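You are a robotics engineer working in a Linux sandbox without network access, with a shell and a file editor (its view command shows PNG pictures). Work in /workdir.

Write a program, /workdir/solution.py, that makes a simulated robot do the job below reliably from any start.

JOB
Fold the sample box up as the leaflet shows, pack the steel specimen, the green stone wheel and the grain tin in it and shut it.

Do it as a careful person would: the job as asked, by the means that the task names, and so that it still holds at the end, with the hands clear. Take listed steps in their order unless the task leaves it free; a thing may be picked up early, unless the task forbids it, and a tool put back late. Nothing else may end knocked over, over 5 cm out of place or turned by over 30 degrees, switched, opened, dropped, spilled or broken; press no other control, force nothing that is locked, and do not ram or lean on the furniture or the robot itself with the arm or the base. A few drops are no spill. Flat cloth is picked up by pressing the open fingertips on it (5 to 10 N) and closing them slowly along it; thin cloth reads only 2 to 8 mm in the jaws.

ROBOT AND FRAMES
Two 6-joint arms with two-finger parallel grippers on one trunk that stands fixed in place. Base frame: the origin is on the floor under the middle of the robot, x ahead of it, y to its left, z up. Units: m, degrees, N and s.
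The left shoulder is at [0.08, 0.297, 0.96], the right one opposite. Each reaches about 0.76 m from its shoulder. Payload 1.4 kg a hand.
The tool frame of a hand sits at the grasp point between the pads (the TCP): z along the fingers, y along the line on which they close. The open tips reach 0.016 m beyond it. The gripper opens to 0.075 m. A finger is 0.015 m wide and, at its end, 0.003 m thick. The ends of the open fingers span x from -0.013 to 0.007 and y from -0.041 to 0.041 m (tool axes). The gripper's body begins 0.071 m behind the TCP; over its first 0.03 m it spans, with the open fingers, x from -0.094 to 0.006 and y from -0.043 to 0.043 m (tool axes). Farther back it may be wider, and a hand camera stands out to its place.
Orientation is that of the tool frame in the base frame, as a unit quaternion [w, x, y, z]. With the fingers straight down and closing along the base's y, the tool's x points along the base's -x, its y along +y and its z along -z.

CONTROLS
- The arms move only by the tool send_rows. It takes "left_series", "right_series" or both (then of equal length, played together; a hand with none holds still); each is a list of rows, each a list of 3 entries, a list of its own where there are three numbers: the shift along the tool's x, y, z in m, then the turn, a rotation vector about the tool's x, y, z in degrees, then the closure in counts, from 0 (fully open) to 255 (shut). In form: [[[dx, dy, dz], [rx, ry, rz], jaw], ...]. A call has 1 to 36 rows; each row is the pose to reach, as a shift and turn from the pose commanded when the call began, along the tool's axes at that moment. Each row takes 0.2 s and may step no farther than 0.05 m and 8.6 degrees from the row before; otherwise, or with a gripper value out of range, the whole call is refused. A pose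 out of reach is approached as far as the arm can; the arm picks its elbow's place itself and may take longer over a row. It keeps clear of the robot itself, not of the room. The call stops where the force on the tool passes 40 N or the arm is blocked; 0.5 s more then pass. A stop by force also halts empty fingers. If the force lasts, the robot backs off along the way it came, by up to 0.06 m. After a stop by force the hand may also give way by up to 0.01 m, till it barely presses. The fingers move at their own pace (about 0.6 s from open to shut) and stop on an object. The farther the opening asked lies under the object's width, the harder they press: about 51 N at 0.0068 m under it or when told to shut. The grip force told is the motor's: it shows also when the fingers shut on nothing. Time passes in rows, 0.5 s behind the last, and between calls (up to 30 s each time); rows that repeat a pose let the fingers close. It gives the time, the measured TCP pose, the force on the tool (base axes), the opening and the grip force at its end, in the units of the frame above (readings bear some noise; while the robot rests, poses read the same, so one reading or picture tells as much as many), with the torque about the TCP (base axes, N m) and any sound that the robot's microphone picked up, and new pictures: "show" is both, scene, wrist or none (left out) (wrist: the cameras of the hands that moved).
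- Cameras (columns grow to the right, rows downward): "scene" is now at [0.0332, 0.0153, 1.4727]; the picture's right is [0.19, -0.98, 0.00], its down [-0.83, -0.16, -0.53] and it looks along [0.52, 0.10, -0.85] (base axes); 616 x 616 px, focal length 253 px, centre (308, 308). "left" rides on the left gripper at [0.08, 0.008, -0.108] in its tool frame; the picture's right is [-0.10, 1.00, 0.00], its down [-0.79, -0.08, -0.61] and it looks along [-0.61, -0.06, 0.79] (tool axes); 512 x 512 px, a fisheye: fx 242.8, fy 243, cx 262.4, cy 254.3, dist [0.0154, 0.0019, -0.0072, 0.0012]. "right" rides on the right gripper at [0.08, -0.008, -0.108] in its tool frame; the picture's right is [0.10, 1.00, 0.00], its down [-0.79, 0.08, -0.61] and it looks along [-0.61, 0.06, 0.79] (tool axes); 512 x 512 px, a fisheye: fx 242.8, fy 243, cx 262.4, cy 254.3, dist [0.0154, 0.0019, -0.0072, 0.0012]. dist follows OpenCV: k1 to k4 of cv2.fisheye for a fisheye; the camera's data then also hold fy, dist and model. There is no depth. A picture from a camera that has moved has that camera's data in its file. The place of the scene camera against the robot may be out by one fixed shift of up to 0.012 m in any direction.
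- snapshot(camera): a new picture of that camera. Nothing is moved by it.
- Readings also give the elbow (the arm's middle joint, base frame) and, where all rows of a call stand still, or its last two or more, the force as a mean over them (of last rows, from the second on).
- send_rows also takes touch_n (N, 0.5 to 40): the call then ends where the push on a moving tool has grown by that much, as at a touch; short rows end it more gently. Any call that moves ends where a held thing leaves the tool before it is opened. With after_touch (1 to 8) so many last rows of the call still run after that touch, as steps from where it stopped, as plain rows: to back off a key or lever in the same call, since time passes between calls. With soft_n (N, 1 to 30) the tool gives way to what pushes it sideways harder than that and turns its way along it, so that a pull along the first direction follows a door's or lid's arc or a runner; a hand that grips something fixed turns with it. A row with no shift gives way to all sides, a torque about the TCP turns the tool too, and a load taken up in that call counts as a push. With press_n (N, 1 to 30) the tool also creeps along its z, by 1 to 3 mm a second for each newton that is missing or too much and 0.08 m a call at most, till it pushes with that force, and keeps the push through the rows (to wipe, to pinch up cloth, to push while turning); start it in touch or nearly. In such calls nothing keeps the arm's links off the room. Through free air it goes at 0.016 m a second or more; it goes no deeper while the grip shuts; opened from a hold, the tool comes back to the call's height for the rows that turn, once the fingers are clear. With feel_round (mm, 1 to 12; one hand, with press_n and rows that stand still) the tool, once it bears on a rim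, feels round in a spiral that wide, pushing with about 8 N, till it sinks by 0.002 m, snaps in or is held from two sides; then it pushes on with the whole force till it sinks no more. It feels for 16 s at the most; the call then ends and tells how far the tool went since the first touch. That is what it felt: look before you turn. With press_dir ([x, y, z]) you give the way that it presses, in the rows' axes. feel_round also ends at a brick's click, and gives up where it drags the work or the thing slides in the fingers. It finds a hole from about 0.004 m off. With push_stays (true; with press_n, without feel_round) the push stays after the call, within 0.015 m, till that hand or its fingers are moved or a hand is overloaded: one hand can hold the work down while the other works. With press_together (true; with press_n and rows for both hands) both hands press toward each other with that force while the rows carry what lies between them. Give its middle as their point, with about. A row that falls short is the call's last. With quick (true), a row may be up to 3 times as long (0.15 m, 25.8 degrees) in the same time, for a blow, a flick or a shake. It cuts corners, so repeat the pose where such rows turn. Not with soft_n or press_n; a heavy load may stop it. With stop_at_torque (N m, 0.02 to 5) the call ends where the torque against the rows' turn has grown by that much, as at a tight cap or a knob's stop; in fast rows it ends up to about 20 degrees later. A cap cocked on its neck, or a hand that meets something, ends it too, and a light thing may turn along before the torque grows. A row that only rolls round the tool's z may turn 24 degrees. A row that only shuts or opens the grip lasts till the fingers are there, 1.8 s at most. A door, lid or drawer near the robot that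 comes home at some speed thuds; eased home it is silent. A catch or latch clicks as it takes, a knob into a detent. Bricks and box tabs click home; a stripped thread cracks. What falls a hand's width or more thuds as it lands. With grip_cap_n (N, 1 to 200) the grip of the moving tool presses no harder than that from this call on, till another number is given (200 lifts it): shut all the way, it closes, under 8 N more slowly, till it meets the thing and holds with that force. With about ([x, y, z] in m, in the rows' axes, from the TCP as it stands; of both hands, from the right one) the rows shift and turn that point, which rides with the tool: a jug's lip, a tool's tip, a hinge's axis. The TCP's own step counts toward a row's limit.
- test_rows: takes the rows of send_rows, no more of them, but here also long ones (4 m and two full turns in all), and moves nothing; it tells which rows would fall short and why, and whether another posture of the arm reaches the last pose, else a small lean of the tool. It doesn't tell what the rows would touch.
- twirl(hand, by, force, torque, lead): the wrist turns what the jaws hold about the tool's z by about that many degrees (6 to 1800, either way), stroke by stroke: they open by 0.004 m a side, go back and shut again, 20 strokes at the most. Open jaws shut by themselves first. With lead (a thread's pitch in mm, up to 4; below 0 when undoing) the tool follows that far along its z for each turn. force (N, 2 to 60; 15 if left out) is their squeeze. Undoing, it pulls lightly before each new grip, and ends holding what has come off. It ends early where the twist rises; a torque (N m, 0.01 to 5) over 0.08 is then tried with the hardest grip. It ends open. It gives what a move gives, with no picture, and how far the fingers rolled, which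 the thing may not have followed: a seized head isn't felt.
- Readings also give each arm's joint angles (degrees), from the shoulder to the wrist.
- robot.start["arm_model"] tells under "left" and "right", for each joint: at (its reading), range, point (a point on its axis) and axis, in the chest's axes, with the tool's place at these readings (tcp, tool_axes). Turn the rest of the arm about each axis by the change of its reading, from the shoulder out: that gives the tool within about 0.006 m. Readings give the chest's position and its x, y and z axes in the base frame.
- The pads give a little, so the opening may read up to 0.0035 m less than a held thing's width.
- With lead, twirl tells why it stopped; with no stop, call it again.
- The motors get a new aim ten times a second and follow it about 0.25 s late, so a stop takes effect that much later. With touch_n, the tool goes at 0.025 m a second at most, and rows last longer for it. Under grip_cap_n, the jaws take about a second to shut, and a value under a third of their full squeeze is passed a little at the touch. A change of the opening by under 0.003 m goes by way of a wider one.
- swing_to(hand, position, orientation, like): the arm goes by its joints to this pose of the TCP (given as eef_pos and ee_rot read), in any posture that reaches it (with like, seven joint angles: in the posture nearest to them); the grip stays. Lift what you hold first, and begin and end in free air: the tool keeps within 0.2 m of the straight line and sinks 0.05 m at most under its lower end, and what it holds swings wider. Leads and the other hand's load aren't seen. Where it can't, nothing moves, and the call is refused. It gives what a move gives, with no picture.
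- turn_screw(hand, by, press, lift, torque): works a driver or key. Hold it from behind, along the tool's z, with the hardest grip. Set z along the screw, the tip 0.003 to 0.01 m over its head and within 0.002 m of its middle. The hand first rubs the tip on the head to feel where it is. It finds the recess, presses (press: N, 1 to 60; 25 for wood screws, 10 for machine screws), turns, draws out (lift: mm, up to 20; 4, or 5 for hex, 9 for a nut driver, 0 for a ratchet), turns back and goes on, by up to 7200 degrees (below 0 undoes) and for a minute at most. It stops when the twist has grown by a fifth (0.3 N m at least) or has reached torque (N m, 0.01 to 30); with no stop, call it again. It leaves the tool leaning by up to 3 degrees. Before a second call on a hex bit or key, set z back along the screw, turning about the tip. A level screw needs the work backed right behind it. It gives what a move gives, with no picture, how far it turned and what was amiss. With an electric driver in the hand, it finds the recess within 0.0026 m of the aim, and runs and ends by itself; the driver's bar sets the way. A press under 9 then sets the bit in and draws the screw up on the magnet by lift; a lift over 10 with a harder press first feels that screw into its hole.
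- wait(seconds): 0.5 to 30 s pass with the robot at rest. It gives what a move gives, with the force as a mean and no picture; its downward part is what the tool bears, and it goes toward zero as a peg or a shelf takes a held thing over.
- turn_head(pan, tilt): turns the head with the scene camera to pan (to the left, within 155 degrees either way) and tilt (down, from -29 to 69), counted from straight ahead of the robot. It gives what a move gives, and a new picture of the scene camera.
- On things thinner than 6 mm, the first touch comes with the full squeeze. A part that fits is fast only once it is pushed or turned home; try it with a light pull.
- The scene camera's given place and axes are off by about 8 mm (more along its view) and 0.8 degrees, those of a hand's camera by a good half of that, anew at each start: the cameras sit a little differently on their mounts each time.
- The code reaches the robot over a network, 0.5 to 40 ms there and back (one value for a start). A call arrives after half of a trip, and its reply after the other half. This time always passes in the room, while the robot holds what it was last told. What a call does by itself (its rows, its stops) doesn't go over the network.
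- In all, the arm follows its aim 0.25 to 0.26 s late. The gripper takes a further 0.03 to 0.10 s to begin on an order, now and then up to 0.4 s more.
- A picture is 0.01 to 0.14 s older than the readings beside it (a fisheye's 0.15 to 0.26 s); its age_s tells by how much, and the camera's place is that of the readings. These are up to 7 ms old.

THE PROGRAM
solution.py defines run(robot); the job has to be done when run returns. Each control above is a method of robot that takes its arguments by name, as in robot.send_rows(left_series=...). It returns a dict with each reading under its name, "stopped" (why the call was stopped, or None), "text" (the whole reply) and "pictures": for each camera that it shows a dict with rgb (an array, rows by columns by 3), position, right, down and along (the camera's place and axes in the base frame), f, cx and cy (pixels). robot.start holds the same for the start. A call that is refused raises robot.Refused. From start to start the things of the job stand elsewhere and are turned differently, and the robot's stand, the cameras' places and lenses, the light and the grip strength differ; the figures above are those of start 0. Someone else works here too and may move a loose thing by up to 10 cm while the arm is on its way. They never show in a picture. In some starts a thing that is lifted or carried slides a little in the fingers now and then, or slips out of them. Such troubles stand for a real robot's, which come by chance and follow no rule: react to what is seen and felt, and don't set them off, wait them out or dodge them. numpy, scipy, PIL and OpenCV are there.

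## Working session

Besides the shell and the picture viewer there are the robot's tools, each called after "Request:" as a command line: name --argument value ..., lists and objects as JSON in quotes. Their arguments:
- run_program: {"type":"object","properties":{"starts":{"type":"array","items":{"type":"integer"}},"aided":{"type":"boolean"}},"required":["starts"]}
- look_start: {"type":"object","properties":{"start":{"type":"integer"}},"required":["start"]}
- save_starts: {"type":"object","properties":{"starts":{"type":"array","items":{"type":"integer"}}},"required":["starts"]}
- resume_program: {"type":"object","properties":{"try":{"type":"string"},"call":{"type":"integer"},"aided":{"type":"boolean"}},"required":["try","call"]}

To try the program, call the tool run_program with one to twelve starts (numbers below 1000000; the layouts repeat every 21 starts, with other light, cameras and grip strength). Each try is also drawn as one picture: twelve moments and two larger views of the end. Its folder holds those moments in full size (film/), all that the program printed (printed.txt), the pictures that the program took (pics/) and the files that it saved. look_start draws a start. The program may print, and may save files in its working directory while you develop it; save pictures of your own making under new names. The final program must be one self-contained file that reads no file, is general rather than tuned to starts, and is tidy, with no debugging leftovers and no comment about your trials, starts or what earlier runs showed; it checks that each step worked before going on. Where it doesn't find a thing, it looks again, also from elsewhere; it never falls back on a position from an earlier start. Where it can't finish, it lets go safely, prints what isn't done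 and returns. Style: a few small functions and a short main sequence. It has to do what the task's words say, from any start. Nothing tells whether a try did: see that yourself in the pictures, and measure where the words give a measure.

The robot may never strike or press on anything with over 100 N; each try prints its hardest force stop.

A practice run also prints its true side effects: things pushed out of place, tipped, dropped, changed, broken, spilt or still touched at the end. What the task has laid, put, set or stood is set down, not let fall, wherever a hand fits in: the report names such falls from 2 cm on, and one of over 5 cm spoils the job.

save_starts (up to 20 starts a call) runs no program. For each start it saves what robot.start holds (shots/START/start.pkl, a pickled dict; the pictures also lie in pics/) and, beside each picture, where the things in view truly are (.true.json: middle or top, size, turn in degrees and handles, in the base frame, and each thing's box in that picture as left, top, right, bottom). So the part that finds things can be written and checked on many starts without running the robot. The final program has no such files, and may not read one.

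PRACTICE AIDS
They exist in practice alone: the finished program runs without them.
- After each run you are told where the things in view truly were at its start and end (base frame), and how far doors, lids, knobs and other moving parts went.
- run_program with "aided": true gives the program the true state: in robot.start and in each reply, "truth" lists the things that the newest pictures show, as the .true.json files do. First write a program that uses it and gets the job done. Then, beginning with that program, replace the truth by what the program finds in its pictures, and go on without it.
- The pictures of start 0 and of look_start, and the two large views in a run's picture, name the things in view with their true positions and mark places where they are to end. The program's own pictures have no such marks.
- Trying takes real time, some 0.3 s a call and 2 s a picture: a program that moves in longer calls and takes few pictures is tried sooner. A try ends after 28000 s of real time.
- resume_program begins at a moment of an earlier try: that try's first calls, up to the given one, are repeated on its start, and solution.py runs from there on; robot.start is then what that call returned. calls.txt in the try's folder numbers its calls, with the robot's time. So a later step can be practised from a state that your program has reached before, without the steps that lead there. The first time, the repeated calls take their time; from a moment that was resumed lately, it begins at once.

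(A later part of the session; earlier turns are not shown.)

```bash
cd /workdir; ls; ls w runs | head -100; cat w/lib0.py
```

```text
pics
runs
shots
solution.py
start0
w
runs:
002_start12
003_start12
004_start12
005_start12
006_start12
007_start12
008_start12
009_start12
010_start12
011_start12
012_start12
013_start12
014_start12
015_start12
016_start12
017_start12
018_start12
019_start12
020_start12
021_start12

w:
a.png
all.png
cam.py
e1.py
e10.py
e11.py
e12.py
e13.py
e2.py
e3.py
e4.py
e5.py
e6.py
e7.py
e8.py
e9.py
kin.py
leaf.png
lib0.py
mock.py
mont.py
p2.py
p3.py
plan.py
tab.py
truth.py
import numpy as np, cv2, pickle, time
from scipy.spatial.transform import Rotation as Rot
np.set_printoptions(suppress=True,precision=4,linewidth=200)
HANDS=('left','right')
def rot_of(q): return Rot.from_quat([q[1],q[2],q[3],q[0]]).as_matrix()
def unit(v): v=np.array(v,float); return v/np.linalg.norm(v)
def pose(p,R=np.eye(3)):
    T=np.eye(4); T[:3,:3]=R; T[:3,3]=p; return T
def frame(z,x):
    z=unit(z); x=np.array(x,float); x=unit(x-z*(x@z)); return np.c_[x,np.cross(z,x),z]
def turn(axis,deg): return Rot.from_rotvec(unit(axis)*deg,degrees=True).as_matrix()
inv=np.linalg.inv
def between(A,B,s):
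    rv=Rot.from_matrix(A[:3,:3].T@B[:3,:3]).as_rotvec()
    return pose(A[:3,3]+(B[:3,3]-A[:3,3])*s,A[:3,:3]@Rot.from_rotvec(rv*s).as_matrix())
def gap(A,B): return np.linalg.norm(A[:3,3]-B[:3,3]),np.degrees(Rot.from_matrix(A[:3,:3].T@B[:3,:3]).magnitude())
class Rig:
    def __init__(s,robot):
        s.robot=robot; s.r=robot.start; s.log=[]
        s.cmd={h:s.read(h) for h in HANDS}; s.jaw={h:0 for h in HANDS}
    def read(s,h): return pose(s.r[h+'_eef_pos'],rot_of(s.r[h+'_ee_rot']))
    def call(s,name,**k):
        r=getattr(s.robot,name)(**k)
        if 'left_eef_pos' in r: s.r=r
        s.log.append((name,{a:b for a,b in r.items() if a!='pictures'},dict(s.cmd)))
        return r
    def go(s,h,*path,jaw=None,step=0.03,deg=7,rest=0,**k):
        if jaw is not None: s.jaw[h]=jaw
        P=[];A=s.cmd[h]
        for B in path:
            d,a=gap(A,B); n=int(max(d/step,a/deg)-1e-6)+1
            P+=[between(A,B,(i+1)/n) for i in range(n)]; A=B
        P+=[A]*rest
        while P:
            Q,P=P[:36],P[36:]; I=inv(s.cmd[h])
            rows=[[(I@T)[:3,3].tolist(),Rot.from_matrix((I@T)[:3,:3]).as_rotvec(degrees=True).tolist(),s.jaw[h]] for T in Q]
            s.cmd[h]=Q[-1]
            kk=dict(k)
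            if P: kk.pop('show',None)
            r=s.call('send_rows',**{h+'_series':rows},**kk)
            short=[v for a,v in r.items() if 'out of reach' in a]
            if r['stopped'] or short:
                print('!!',r['stopped'],short); s.cmd[h]=s.read(h)
                if short: raise RuntimeError(short)
                break
        return r
    def both(s,paths,step=0.03,deg=7,rest=0,**k):
        P={h:[] for h in paths}; A=dict(s.cmd)
        for i in range(len(next(iter(paths.values())))):
            n=max(int(max(gap(A[h],paths[h][i])[0]/step,gap(A[h],paths[h][i])[1]/deg)-1e-6)+1 for h in paths)
            for h in paths: P[h]+=[between(A[h],paths[h][i],(j+1)/n) for j in range(n)]; A[h]=paths[h][i]
        rows={}
        for h in paths:
            I=inv(s.cmd[h]); rows[h+'_series']=[[(I@T)[:3,3].tolist(),Rot.from_matrix((I@T)[:3,:3]).as_rotvec(degrees=True).tolist(),s.jaw[h]] for T in P[h]+[A[h]]*rest]; s.cmd[h]=A[h]
        r=s.call('send_rows',**rows,**k)
        short=[v for a,v in r.items() if 'out of reach' in a]
        if r['stopped'] or short: print('!!',r['stopped'],short); raise RuntimeError(short)
        return r
    def say(s,h,tag=''):
        r=s.r; T=s.read(h); C=s.cmd[h]
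        print(f"{tag:10s} t={r['t']:.1f} {h[0]} p={T[:3,3]} e={((T[:3,3]-C[:3,3])*1000).round(1)} a={gap(T,C)[1]:.1f} F={r[h+'_ft_force']} w={r[h+'_width']}",r['stopped'] or '',[ (k,v) for k,v in r.items() if 'reach' in k or 'sound' in k])
def angles(r):
    return {t['name'][11:]:t['now'] for t in r.get('truth',[]) if 'now' in t}
def boxpose(r):
    for t in r.get('truth',[]):
        if t['name']=='sample box': return t['centre'],t['yaw'],t['tilt']
SH={'left':0.3,'right':-0.3}
def ik(h,T):
    x,z=T[:3,0],T[:3,2]; W=T[:3,3]-0.1663*z-0.044*x-[0.06,SH[h],0.96]
    a=np.arctan2(W[1],W[0]); er=np.array([np.cos(a),np.sin(a),0]); et=np.array([-er[1],er[0],0]); ez=np.array([0,0,1.])
    psi=np.degrees(np.arcsin(np.clip(z@et,-1,1))); phi=np.arctan2(-z[2],z@er)
    r=W@er-0.074*np.cos(phi)-0.02; hgt=W[2]+0.074*np.sin(phi); d=np.hypot(r,hgt)
    L1,L2=0.264,0.2522
    c=(d*d-L1*L1-L2*L2)/(2*L1*L2); bend=np.degrees(np.arccos(np.clip(c,-1,1)))
    q2=np.degrees(np.arctan2(r,hgt)-np.arctan2(L2*np.sin(np.radians(bend)),L1+L2*np.cos(np.radians(bend))))
    q3=bend+13.76; q4=np.degrees(phi)+90-q2-q3
    xr=-np.sin(phi)*er-np.cos(phi)*ez; roll=np.degrees(np.arctan2(np.cross(xr,x)@z,xr@x))
    margin=min(88-abs(q4),88-abs(psi),118-abs(roll),(bend-15) if c<1 else -15-(d-L1-L2)*1000,175-q3)
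    o=np.array([0.06,SH[h],0.96]); 
    pts=[o+0.02*er,o+(0.02+L1*np.sin(np.radians(q2)))*er+L1*np.cos(np.radians(q2))*ez,o+(r+0.02)*er+hgt*ez,o+W]
    return margin,np.array([np.degrees(a),q2,q3,q4,psi,roll]).round(1),pts
TIP=0.016
def tool(tip,z,x,off=(0,0)):
    R=frame(z,x); return pose(np.array(tip,float)-R@[off[0],off[1],TIP],R)
def lean(d,deg):
    d=unit(d); return np.array([0,0,-np.cos(np.radians(deg))])+d*np.sin(np.radians(deg))
def true_box(r):
    c,y,_=boxpose(r); return pose([c[0],c[1],0.74],turn([0,0,1],y))
import builtins
_out=open('out.txt','w') if __name__!='lib0' else None
def print(*a): builtins.print(*a,file=_out,flush=True)
UP=lambda d:pose([0,0,d])
def ikq(h,T):
    x,z=T[:3,0],T[:3,2]; W=T[:3,3]-0.1663*z-0.044*x-[0.06,SH[h],0.96]
    a=np.arctan2(W[1],W[0]); er=np.array([np.cos(a),np.sin(a),0]); et=np.array([-er[1],er[0],0]); ez=np.array([0,0,1.])
    psi=np.arcsin(np.clip(z@et,-1,1)); phi=np.arctan2(-z[2],z@er)
    r=W@er-0.074*np.cos(phi)-0.02; hgt=W[2]+0.074*np.sin(phi); L1,L2=0.264,0.2522
    bend=np.arccos(np.clip((r*r+hgt*hgt-L1*L1-L2*L2)/(2*L1*L2),-1,1))
    q2=np.arctan2(r,hgt)-np.arctan2(L2*np.sin(bend),L1+L2*np.cos(bend)); q3=bend+np.radians(13.76)
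    xr=-np.sin(phi)*er-np.cos(phi)*ez
    return np.array([a,q2,q3,phi+np.pi/2-q2-q3,psi,np.arctan2(np.cross(xr,x)@z,xr@x)])
def fkq(h,q,jac=None):
    T=pose([0.06,SH[h],0.96]); J=[]
    for off,ax,a in zip(([0,0,0],[0.02,0,0],[0,0,0.264],[0.245,0,0.06],[0.074,0,0],[0,0,0]),([0,0,1],[0,1,0],[0,1,0],[0,1,0],[0,0,1],[1,0,0]),q-[0,0,np.pi/2,0,0,0]):
        T=T@pose(off,Rot.from_rotvec(np.array(ax)*a).as_matrix())
        if jac is not None: w=T[:3,:3]@ax; J.append(np.r_[np.cross(w,jac-T[:3,3]),w])
    if jac is not None: return np.array(J).T
    return T@pose([0.1663,0,-0.044],np.array([[0,0,1],[0,1,0],[-1,0,0.]]))
def readq(h,r):
    q=np.array(r[h+'_joint angles']); s=-1 if h=='left' else 1
    return np.radians([s*q[0],q[1],q[3],q[4],-s*(q[5]-90),s*q[6]])
KJ=np.array([80,80,80,10,10,10.])
def loaded(h,T,F,off=(0,0)):
    q=ikq(h,T); J=fkq(h,q,(T@[off[0],off[1],TIP,1])[:3])
    return fkq(h,q+J[:3].T@np.array(F,float)/KJ)
# panel: parent, hinge point, outward direction (flat blank, box frame)
PAN={'right side':(None,(0.0815,0),(1,0)),'left side':(None,(-0.0815,0),(-1,0)),
 'right front ear':('right side',(0.106,-0.068),(0,-1)),'left front ear':('left side',(-0.106,-0.068),(0,-1)),
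 'right back ear':('right side',(0.106,0.068),(0,1)),'left back ear':('left side',(-0.106,0.068),(0,1)),
 'front wall':(None,(0,-0.0715),(0,-1)),'wall top':('front wall',(0,-0.1197),(0,-1)),'inner wall':('wall top',(0,-0.1264),(0,-1)),
 'back wall':(None,(0,0.0715),(0,1)),'lid':('back wall',(0,0.1195),(0,1)),'lid flap':('lid',(0,0.2524),(0,1)),
 'right lid wing':('lid',(0.077,0.186),(1,0)),'left lid wing':('lid',(-0.077,0.186),(-1,0))}
def flat(n):
    _,p,v=PAN[n]; return pose([*p,0.0015],np.c_[np.cross([*v,0],[0,0,1]),[*v,0],[0,0,1]])
def hinge(n,a):
    """frame of panel n in the box frame: x along the hinge, y outward, z the inner face's normal"""
    par=PAN[n][0]; P=hinge(par,a)@inv(flat(par)) if par else np.eye(4)
    return P@flat(n)@pose([0,0,0],turn([1,0,0],a.get(n,0)))
def pinch(H,u,v,beta,flip,tilt=0):
    b=np.radians(beta); z=np.array([np.sin(b),-np.cos(b),0]); y=np.array([0,0,1.])*flip
    R=turn([1,0,0],tilt)@np.c_[np.cross(y,z),y,z]
    return H@pose(np.array([u,v,0])-TIP*R[:,2],R)
def counts(w): return int(round(255*(1-w/0.075)))
def resumed(robot,run,n):
    import glob
    g=Rig(robot); log=pickle.load(open(glob.glob(f'/workdir/runs/{run}*/log.pkl')[0],'rb'))
    L=[l for l in log if l[1].get('t')==robot.start['t']]; g.cmd=dict(L[-1][2])
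    g.jaw={h:counts(robot.start[h+'_width']) if robot.start[h+'_width']>0.006 else 255 for h in HANDS}
    return g
```

```bash
cd /workdir; cat w/plan.py; cat w/p3.py; cat w/e10.py
```

```text
import sys; sys.path.insert(0,'/workdir/w')
from lib0 import *
import builtins; print=builtins.print
def handballs(w):
    S=[[-0.044,0,z,0.033] for z in (-0.185,-0.155,-0.125)]
    S+=[[x,y,-0.086,0.021] for x in (-0.078,-0.044,-0.01) for y in (-0.028,0,0.028)]
    for s in (-1,1): S+=[[-0.01,s*(w/2+0.007),-0.03,0.013],[-0.008,s*(w/2+0.01),-0.058,0.016],[-0.045,s*(w/2+0.004),-0.05,0.012]]
    S+=[[*(np.array([-0.02,0,-0.16])*(1-s)+s*np.array([0.088,0,-0.118])),0.009] for s in (0.55,0.8)]+[[0.088,0,-0.118,0.022]]
    return np.array(S)
HB=handballs(0.01)
def score(h,Ts,leaf=9,why=False):
    """margin in degrees / mm over poses Ts (n,4,4)"""
    x,z=Ts[:,:3,0],Ts[:,:3,2]; o=np.array([0.06,SH[h],0.96]); W=Ts[:,:3,3]-0.1663*z-0.044*x-o
    a=np.arctan2(W[:,1],W[:,0]); er=np.c_[np.cos(a),np.sin(a),0*a]; et=np.c_[-er[:,1],er[:,0],0*a]; ez=np.array([0,0,1.])
    dot=lambda p,q:(p*q).sum(-1)
    psi=np.degrees(np.arcsin(np.clip(dot(z,et),-1,1))); phi=np.arctan2(-z[:,2],dot(z,er))
    r=dot(W,er)-0.074*np.cos(phi)-0.02; hg=W[:,2]+0.074*np.sin(phi); d=np.hypot(r,hg); L1,L2=0.264,0.2522
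    bend=np.arccos(np.clip((d*d-L1*L1-L2*L2)/(2*L1*L2),-1,1))
    q2=np.arctan2(r,hg)-np.arctan2(L2*np.sin(bend),L1+L2*np.cos(bend)); q3=np.degrees(bend)+13.76; q4=np.degrees(phi-q2)+90-q3
    xr=-np.sin(phi)[:,None]*er-np.cos(phi)[:,None]*ez; roll=np.degrees(np.arctan2(dot(np.cross(xr,x),z),dot(xr,x)))
    P=Ts[:,None,:3,3]+np.einsum('nij,kj->nki',Ts[:,:3,:3],HB[:,:3]); R=HB[:,3]
    J4=o+er*(r+0.02)[:,None]+hg[:,None]*ez; P=np.concatenate([P,J4[:,None]],1); R=np.r_[R,0.05]
    plate=np.hypot(np.maximum(P[...,0]-0.155,0),np.maximum(P[...,2]-0.895,0))-R
    m={'q4':88-abs(q4),'psi':88-abs(psi),'roll':118-abs(roll),'far':(0.5162-d)*1000,'q3':172-q3,'table':(P[...,2]-R-0.74)*1000+10,'plate':plate*1000,'leaf':(leaf+0.3*(P[...,2]-0.74)-P[...,0]-R)*1000}
    m={k:v.min() for k,v in m.items()}; k=min(m,key=m.get)
    return (m[k],k) if why else m[k]
def boxat(x,y,psi): return pose([x,y,0.74],turn([0,0,1],psi-90))
def best_fold(B,n,hands=HANDS,th=(40,65,90,115,142),v=0.018,us=(0,),a={},betas=range(-50,51,10)):
    out=(-999,)
    Hs=[B@hinge(n,{**a,n:t}) for t in th]
    for h in hands:
        for b in betas:
            for f in (1,-1):
                for u in us:
                    P=pinch(np.eye(4),u,v,b,f); s,k=score(h,np.array([H@P for H in Hs]),why=True)
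                    if s>out[0]: out=(s,h[0],b,f,u,k)
    return out
if __name__=='__main__':
    for x in (0.33,0.42):
      for y in (-0.08,0.0,0.08):
        for psi in (30,45,60,75,90,105,120,135,150):
            B=boxat(x,y,psi); s=''
            for n in ('right side','left side','right lid wing','left lid wing','lid flap'):
                for h in HANDS:
                    o=best_fold(B,n,(h,)); s+=f'{o[0]:4.0f}' if o[0]>0 else '   .'
                s+=' |'
            o=best_fold(B,'inner wall',('right',),th=(36,50,75)); s+=f'{o[0]:4.0f} |'
            up={'right side':85,'left side':85}
            for n in ('right front ear','left front ear','right back ear','left back ear'):
                o=best_fold(B,n,th=(0,45,90,140),v=0.035,a=up,betas=[(1 if n in('right front ear','left back ear') else -1)*b for b in (70,80,90,100,110)]); s+=f'{o[0]:4.0f}{o[1]}'
            print(f'{x:.2f} {y:5.2f} {psi:3d}',s)
from plan import *
def spheres(h,Ts):
    x,z=Ts[:,:3,0],Ts[:,:3,2]; o=np.array([0.06,SH[h],0.96]); W=Ts[:,:3,3]-0.1663*z-0.044*x-o
    a=np.arctan2(W[:,1],W[:,0]); er=np.c_[np.cos(a),np.sin(a),0*a]; ez=np.array([0,0,1.]); dot=lambda p,q:(p*q).sum(-1)
    phi=np.arctan2(-z[:,2],dot(z,er)); r=dot(W,er)-0.074*np.cos(phi)-0.02; hg=W[:,2]+0.074*np.sin(phi); d=np.hypot(r,hg); L1,L2=0.264,0.2522
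    bend=np.arccos(np.clip((d*d-L1*L1-L2*L2)/(2*L1*L2),-1,1)); q2=np.arctan2(r,hg)-np.arctan2(L2*np.sin(bend),L1+L2*np.cos(bend))
    El=o+er*(0.02+L1*np.sin(q2))[:,None]+(L1*np.cos(q2))[:,None]*ez; J4=o+er*(r+0.02)[:,None]+hg[:,None]*ez
    up=np.sin(phi)[:,None]*er+np.cos(phi)[:,None]*ez
    P=Ts[:,None,:3,3]+np.einsum('nij,kj->nki',Ts[:,:3,:3],HB[:,:3])
    X=np.stack([J4,(J4*2+El)/3,(J4+El*2)/3,El,o+W+0.045*up,o+W+0.075*up],1)
    return np.concatenate([P,X],1),np.r_[HB[:,3],0.052,0.045,0.045,0.055,0.036,0.036]
def apart(TA,TB,ha='right',hb='left'):
    P,R=spheres(ha,TA); Q,S=spheres(hb,TB)
    return ((np.linalg.norm(P[:,None,:,None]-Q[None,:,None,:],axis=-1)-R[:,None]-S).min())*1000
def leafgap(h,Ts,leaf):
    P,R=spheres(h,Ts); return (np.where(P[...,2]-R>1.01,1,leaf+0.3*(P[...,2]-0.74)-P[...,0]-R)).min()*1000
def outline(a):
    pts=[]
    for n,L,w in (('right side',.048,.068),('left side',.048,.068),('right front ear',.058,.022),('left front ear',.058,.022),('inner wall',.047,.077),('lid flap',.04,.07),('right lid wing',.036,.055),('left lid wing',.036,.055),('right back ear',.054,.022),('left back ear',.054,.022)):
        for s in (-1,1): pts.append(hinge(n,a)@[s*w,L,0,1])
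    return np.array(pts)
def search(n,a,GA,th=(40,70,105,142),v=0.018,us=(0,),betas=range(-50,51,10),leaf=0.53,hb='left',xs=np.arange(0.32,0.461,0.02),ys=np.arange(-0.24,0.121,0.04),ps=range(60,146,10),lift=0.02,top=4):
    res=[]; O=np.vstack([outline({**a,n:0}),outline({**a,n:90})]); Hs=np.array([hinge(n,{**a,n:t}) for t in th]); Hs=np.concatenate([(UP(lift)@Hs[0])[None],Hs])
    PB=[((b,f,u),pinch(np.eye(4),u,v,b,f)) for b in betas for f in (1,-1) for u in us]
    for x in xs:
      for y in ys:
        for p in ps:
            B=boxat(x,y,p); TA=np.array([B@GA,UP(0.04)@B@GA]); sa=min(score('right',TA),leafgap('right',TA,leaf)+15,(leaf-(O@B.T)[:,0].max())*1000+15)
            if sa<8: continue
            best=(-99,)
            for k,P in PB:
                T=B@Hs@P; s=score(hb,T)
                if s<max(best[0],5): continue
                s2=min(s,leafgap(hb,T,leaf)+15,apart(TA[:1],T))
                if s2>best[0]: best=(s2,k,round(s),round(apart(TA[:1],T)))
            if best[0]>0: res.append((round(min(sa,best[0])),round(x,3),round(y,3),p,round(sa),best[1:]))
    res.sort(key=lambda r:-r[0]); return res[:top]
def ear_betas(n): return [(1 if n in('right front ear','left back ear') else -1)*b for b in (70,80,90,100,110)]
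if __name__=='__main__':
    a={'wall top':19,'inner wall':19}
    for bA in (-15,-30):
        GA=pinch(hinge('inner wall',a),0,0.015,bA,1); print('beta A',bA)
        for n,aa in (('right side',a),('left side',{**a,'right side':85})):
            print(n); [print('  ',r) for r in search(n,aa,GA,top=3)]
        aa={**a,'right side':85,'left side':85}
        for n in ('right front ear','left front ear','right back ear','left back ear'):
            print(n); [print('  ',r) for r in search(n,aa,GA,th=(0,45,90,142),v=0.035,betas=ear_betas(n),lift=0.03,top=2,xs=np.arange(0.32,0.45,0.03),ps=range(60,146,15))]
def run(robot):
    g=Rig(robot); B=true_box(g.r); RB=B[:3,:3]
    N=('front wall','wall top','inner wall'); A={}
    def ang(): A.update(angles(g.r)); return A
    def edge(): return (hinge('inner wall',ang())@[0,0.0446,0,1])[1:3]
    def st(h,tag,off):
        a=ang(); f=lambda T:(((inv(true_box(g.r))@T)@[off[0],off[1],TIP,1])[:3]*1000).round(1)
        print(f'{tag:6s}',f(g.read(h)),'edge',(edge()*1000).round(1),'F',g.r[h+'_ft_force'][1:],[a.get(n) for n in N],boxpose(g.r),g.r[h+'_width'],g.r['stopped'] or '')
    g.go('right',pose([0.35,-0.25,0.95],g.cmd['right'][:3,:3]))
    H=B@tool([-0.02,0.03,0.003],lean([0.8,-1,0],35),[-1,0.6,0])
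    g.go('left',UP(0.08)@H,UP(0.02)@H,jaw=255)
    HL=lambda f:loaded('left',H,RB@[0,-f,-9])
    g.go('left',H,HL(0),step=0.02,show='scene'); st('left','hold',(0,0))
    h='right'; y0=-0.080; L=0.091
    R=frame(lean([0,1,0],15),[-1,0,0]); s=np.sign(R[1,1]); off=(0,-s*0.0375)
    def W(x,z,fx=0,fz=0,al=15):
        Q=frame(lean([0,1,0],al),[-1,0,0]); return loaded(h,B@tool([0,x,z],Q[:,2],Q[:,0],off=off),RB@[0,fx,fz],off)
    def E(th,n,t,al=15):
        c,s=np.cos(np.radians(th)),np.sin(np.radians(th)); return W(y0-L*c,0.001+L*s,n*c+t*s,-n*s+t*c,al)
    g.go(h,W(-0.19,0.06),jaw=0,show='both')
    g.go(h,W(-0.185,0.02),W(-0.183,0.001,0,-2),W(-0.171,0.001,1,-1.5),step=0.01)
    g.both({h:[E(0,6,-1)],'left':[HL(3)]},step=0.02); st(h,'push',off)
    g.go(h,E(5,6,1),E(11,6,1.5),step=0.015); st(h,'flick',off)
    g.both({h:[W(-0.185,0.018)],'left':[HL(1)]},step=0.03); st(h,'off',off)
    g.go(h,W(-0.185,0.012,al=30),W(-0.183,0.001,0,-2,30),step=0.01); st(h,'down',off)
    for n in (1,2.5,4):
        g.go(h,W(-0.171,0.001,n,-2,30),step=0.01); st(h,f'under{n}',off)
    g.call('wait',seconds=2); st(h,'wait',off)
    for al in (38,46,54):
        g.go(h,W(-0.165,0.002,3,-1,al),step=0.01); st(h,f'al{al}',off)
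    g.go(h,W(-0.145,0.004,1,0,54),step=0.01,show='both'); st(h,'in',off)
    if edge()[1]<0.008: return
    def P(a,v=0.018,tilt=0): return pinch(B@hinge('inner wall',a),-0.02,v,-32,FL,tilt)
    FL=max((1,-1),key=lambda f:ik(h,pinch(B@hinge('inner wall',{'inner wall':40}),0,0.018,0,f))[0])
    B=true_box(g.r)
    g.go(h,P({'wall top':18,'inner wall':18})@pose([0,FL*0.034,0]),step=0.01); g.go(h,P({'wall top':18,'inner wall':18}),jaw=255,step=0.01,rest=2); st(h,'pinch',(0,0))
    g.go('left',H,UP(0.08)@H,pose([0.35,0.35,0.9],H[:3,:3]),show='scene'); st(h,'free',(0,0))
    t0=36
    for th in (40,70,100,130):
        g.go(h,*[UP(-0.004)@P({'wall top':t/2,'inner wall':t/2}) for t in np.linspace(t0,th,5)[1:]],jaw=255); st(h,f'rot{th}',(0,0)); t0=th
        g.go(h,g.cmd[h],jaw=counts(0.05),rest=2,show='both'); st(h,'open',(0,0))
        g.call('wait',seconds=2); st(h,'wait',(0,0))
        g.go(h,g.cmd[h],jaw=255,rest=3)
    g.go(h,g.cmd[h],jaw=counts(0.05),rest=2)
    g.go(h,P({'wall top':60,'inner wall':60},0.08),show='both'); st(h,'out',(0,0))
    g.call('wait',seconds=10); st(h,'wait',(0,0))
    pickle.dump(g.log,open('log.pkl','wb'))
```

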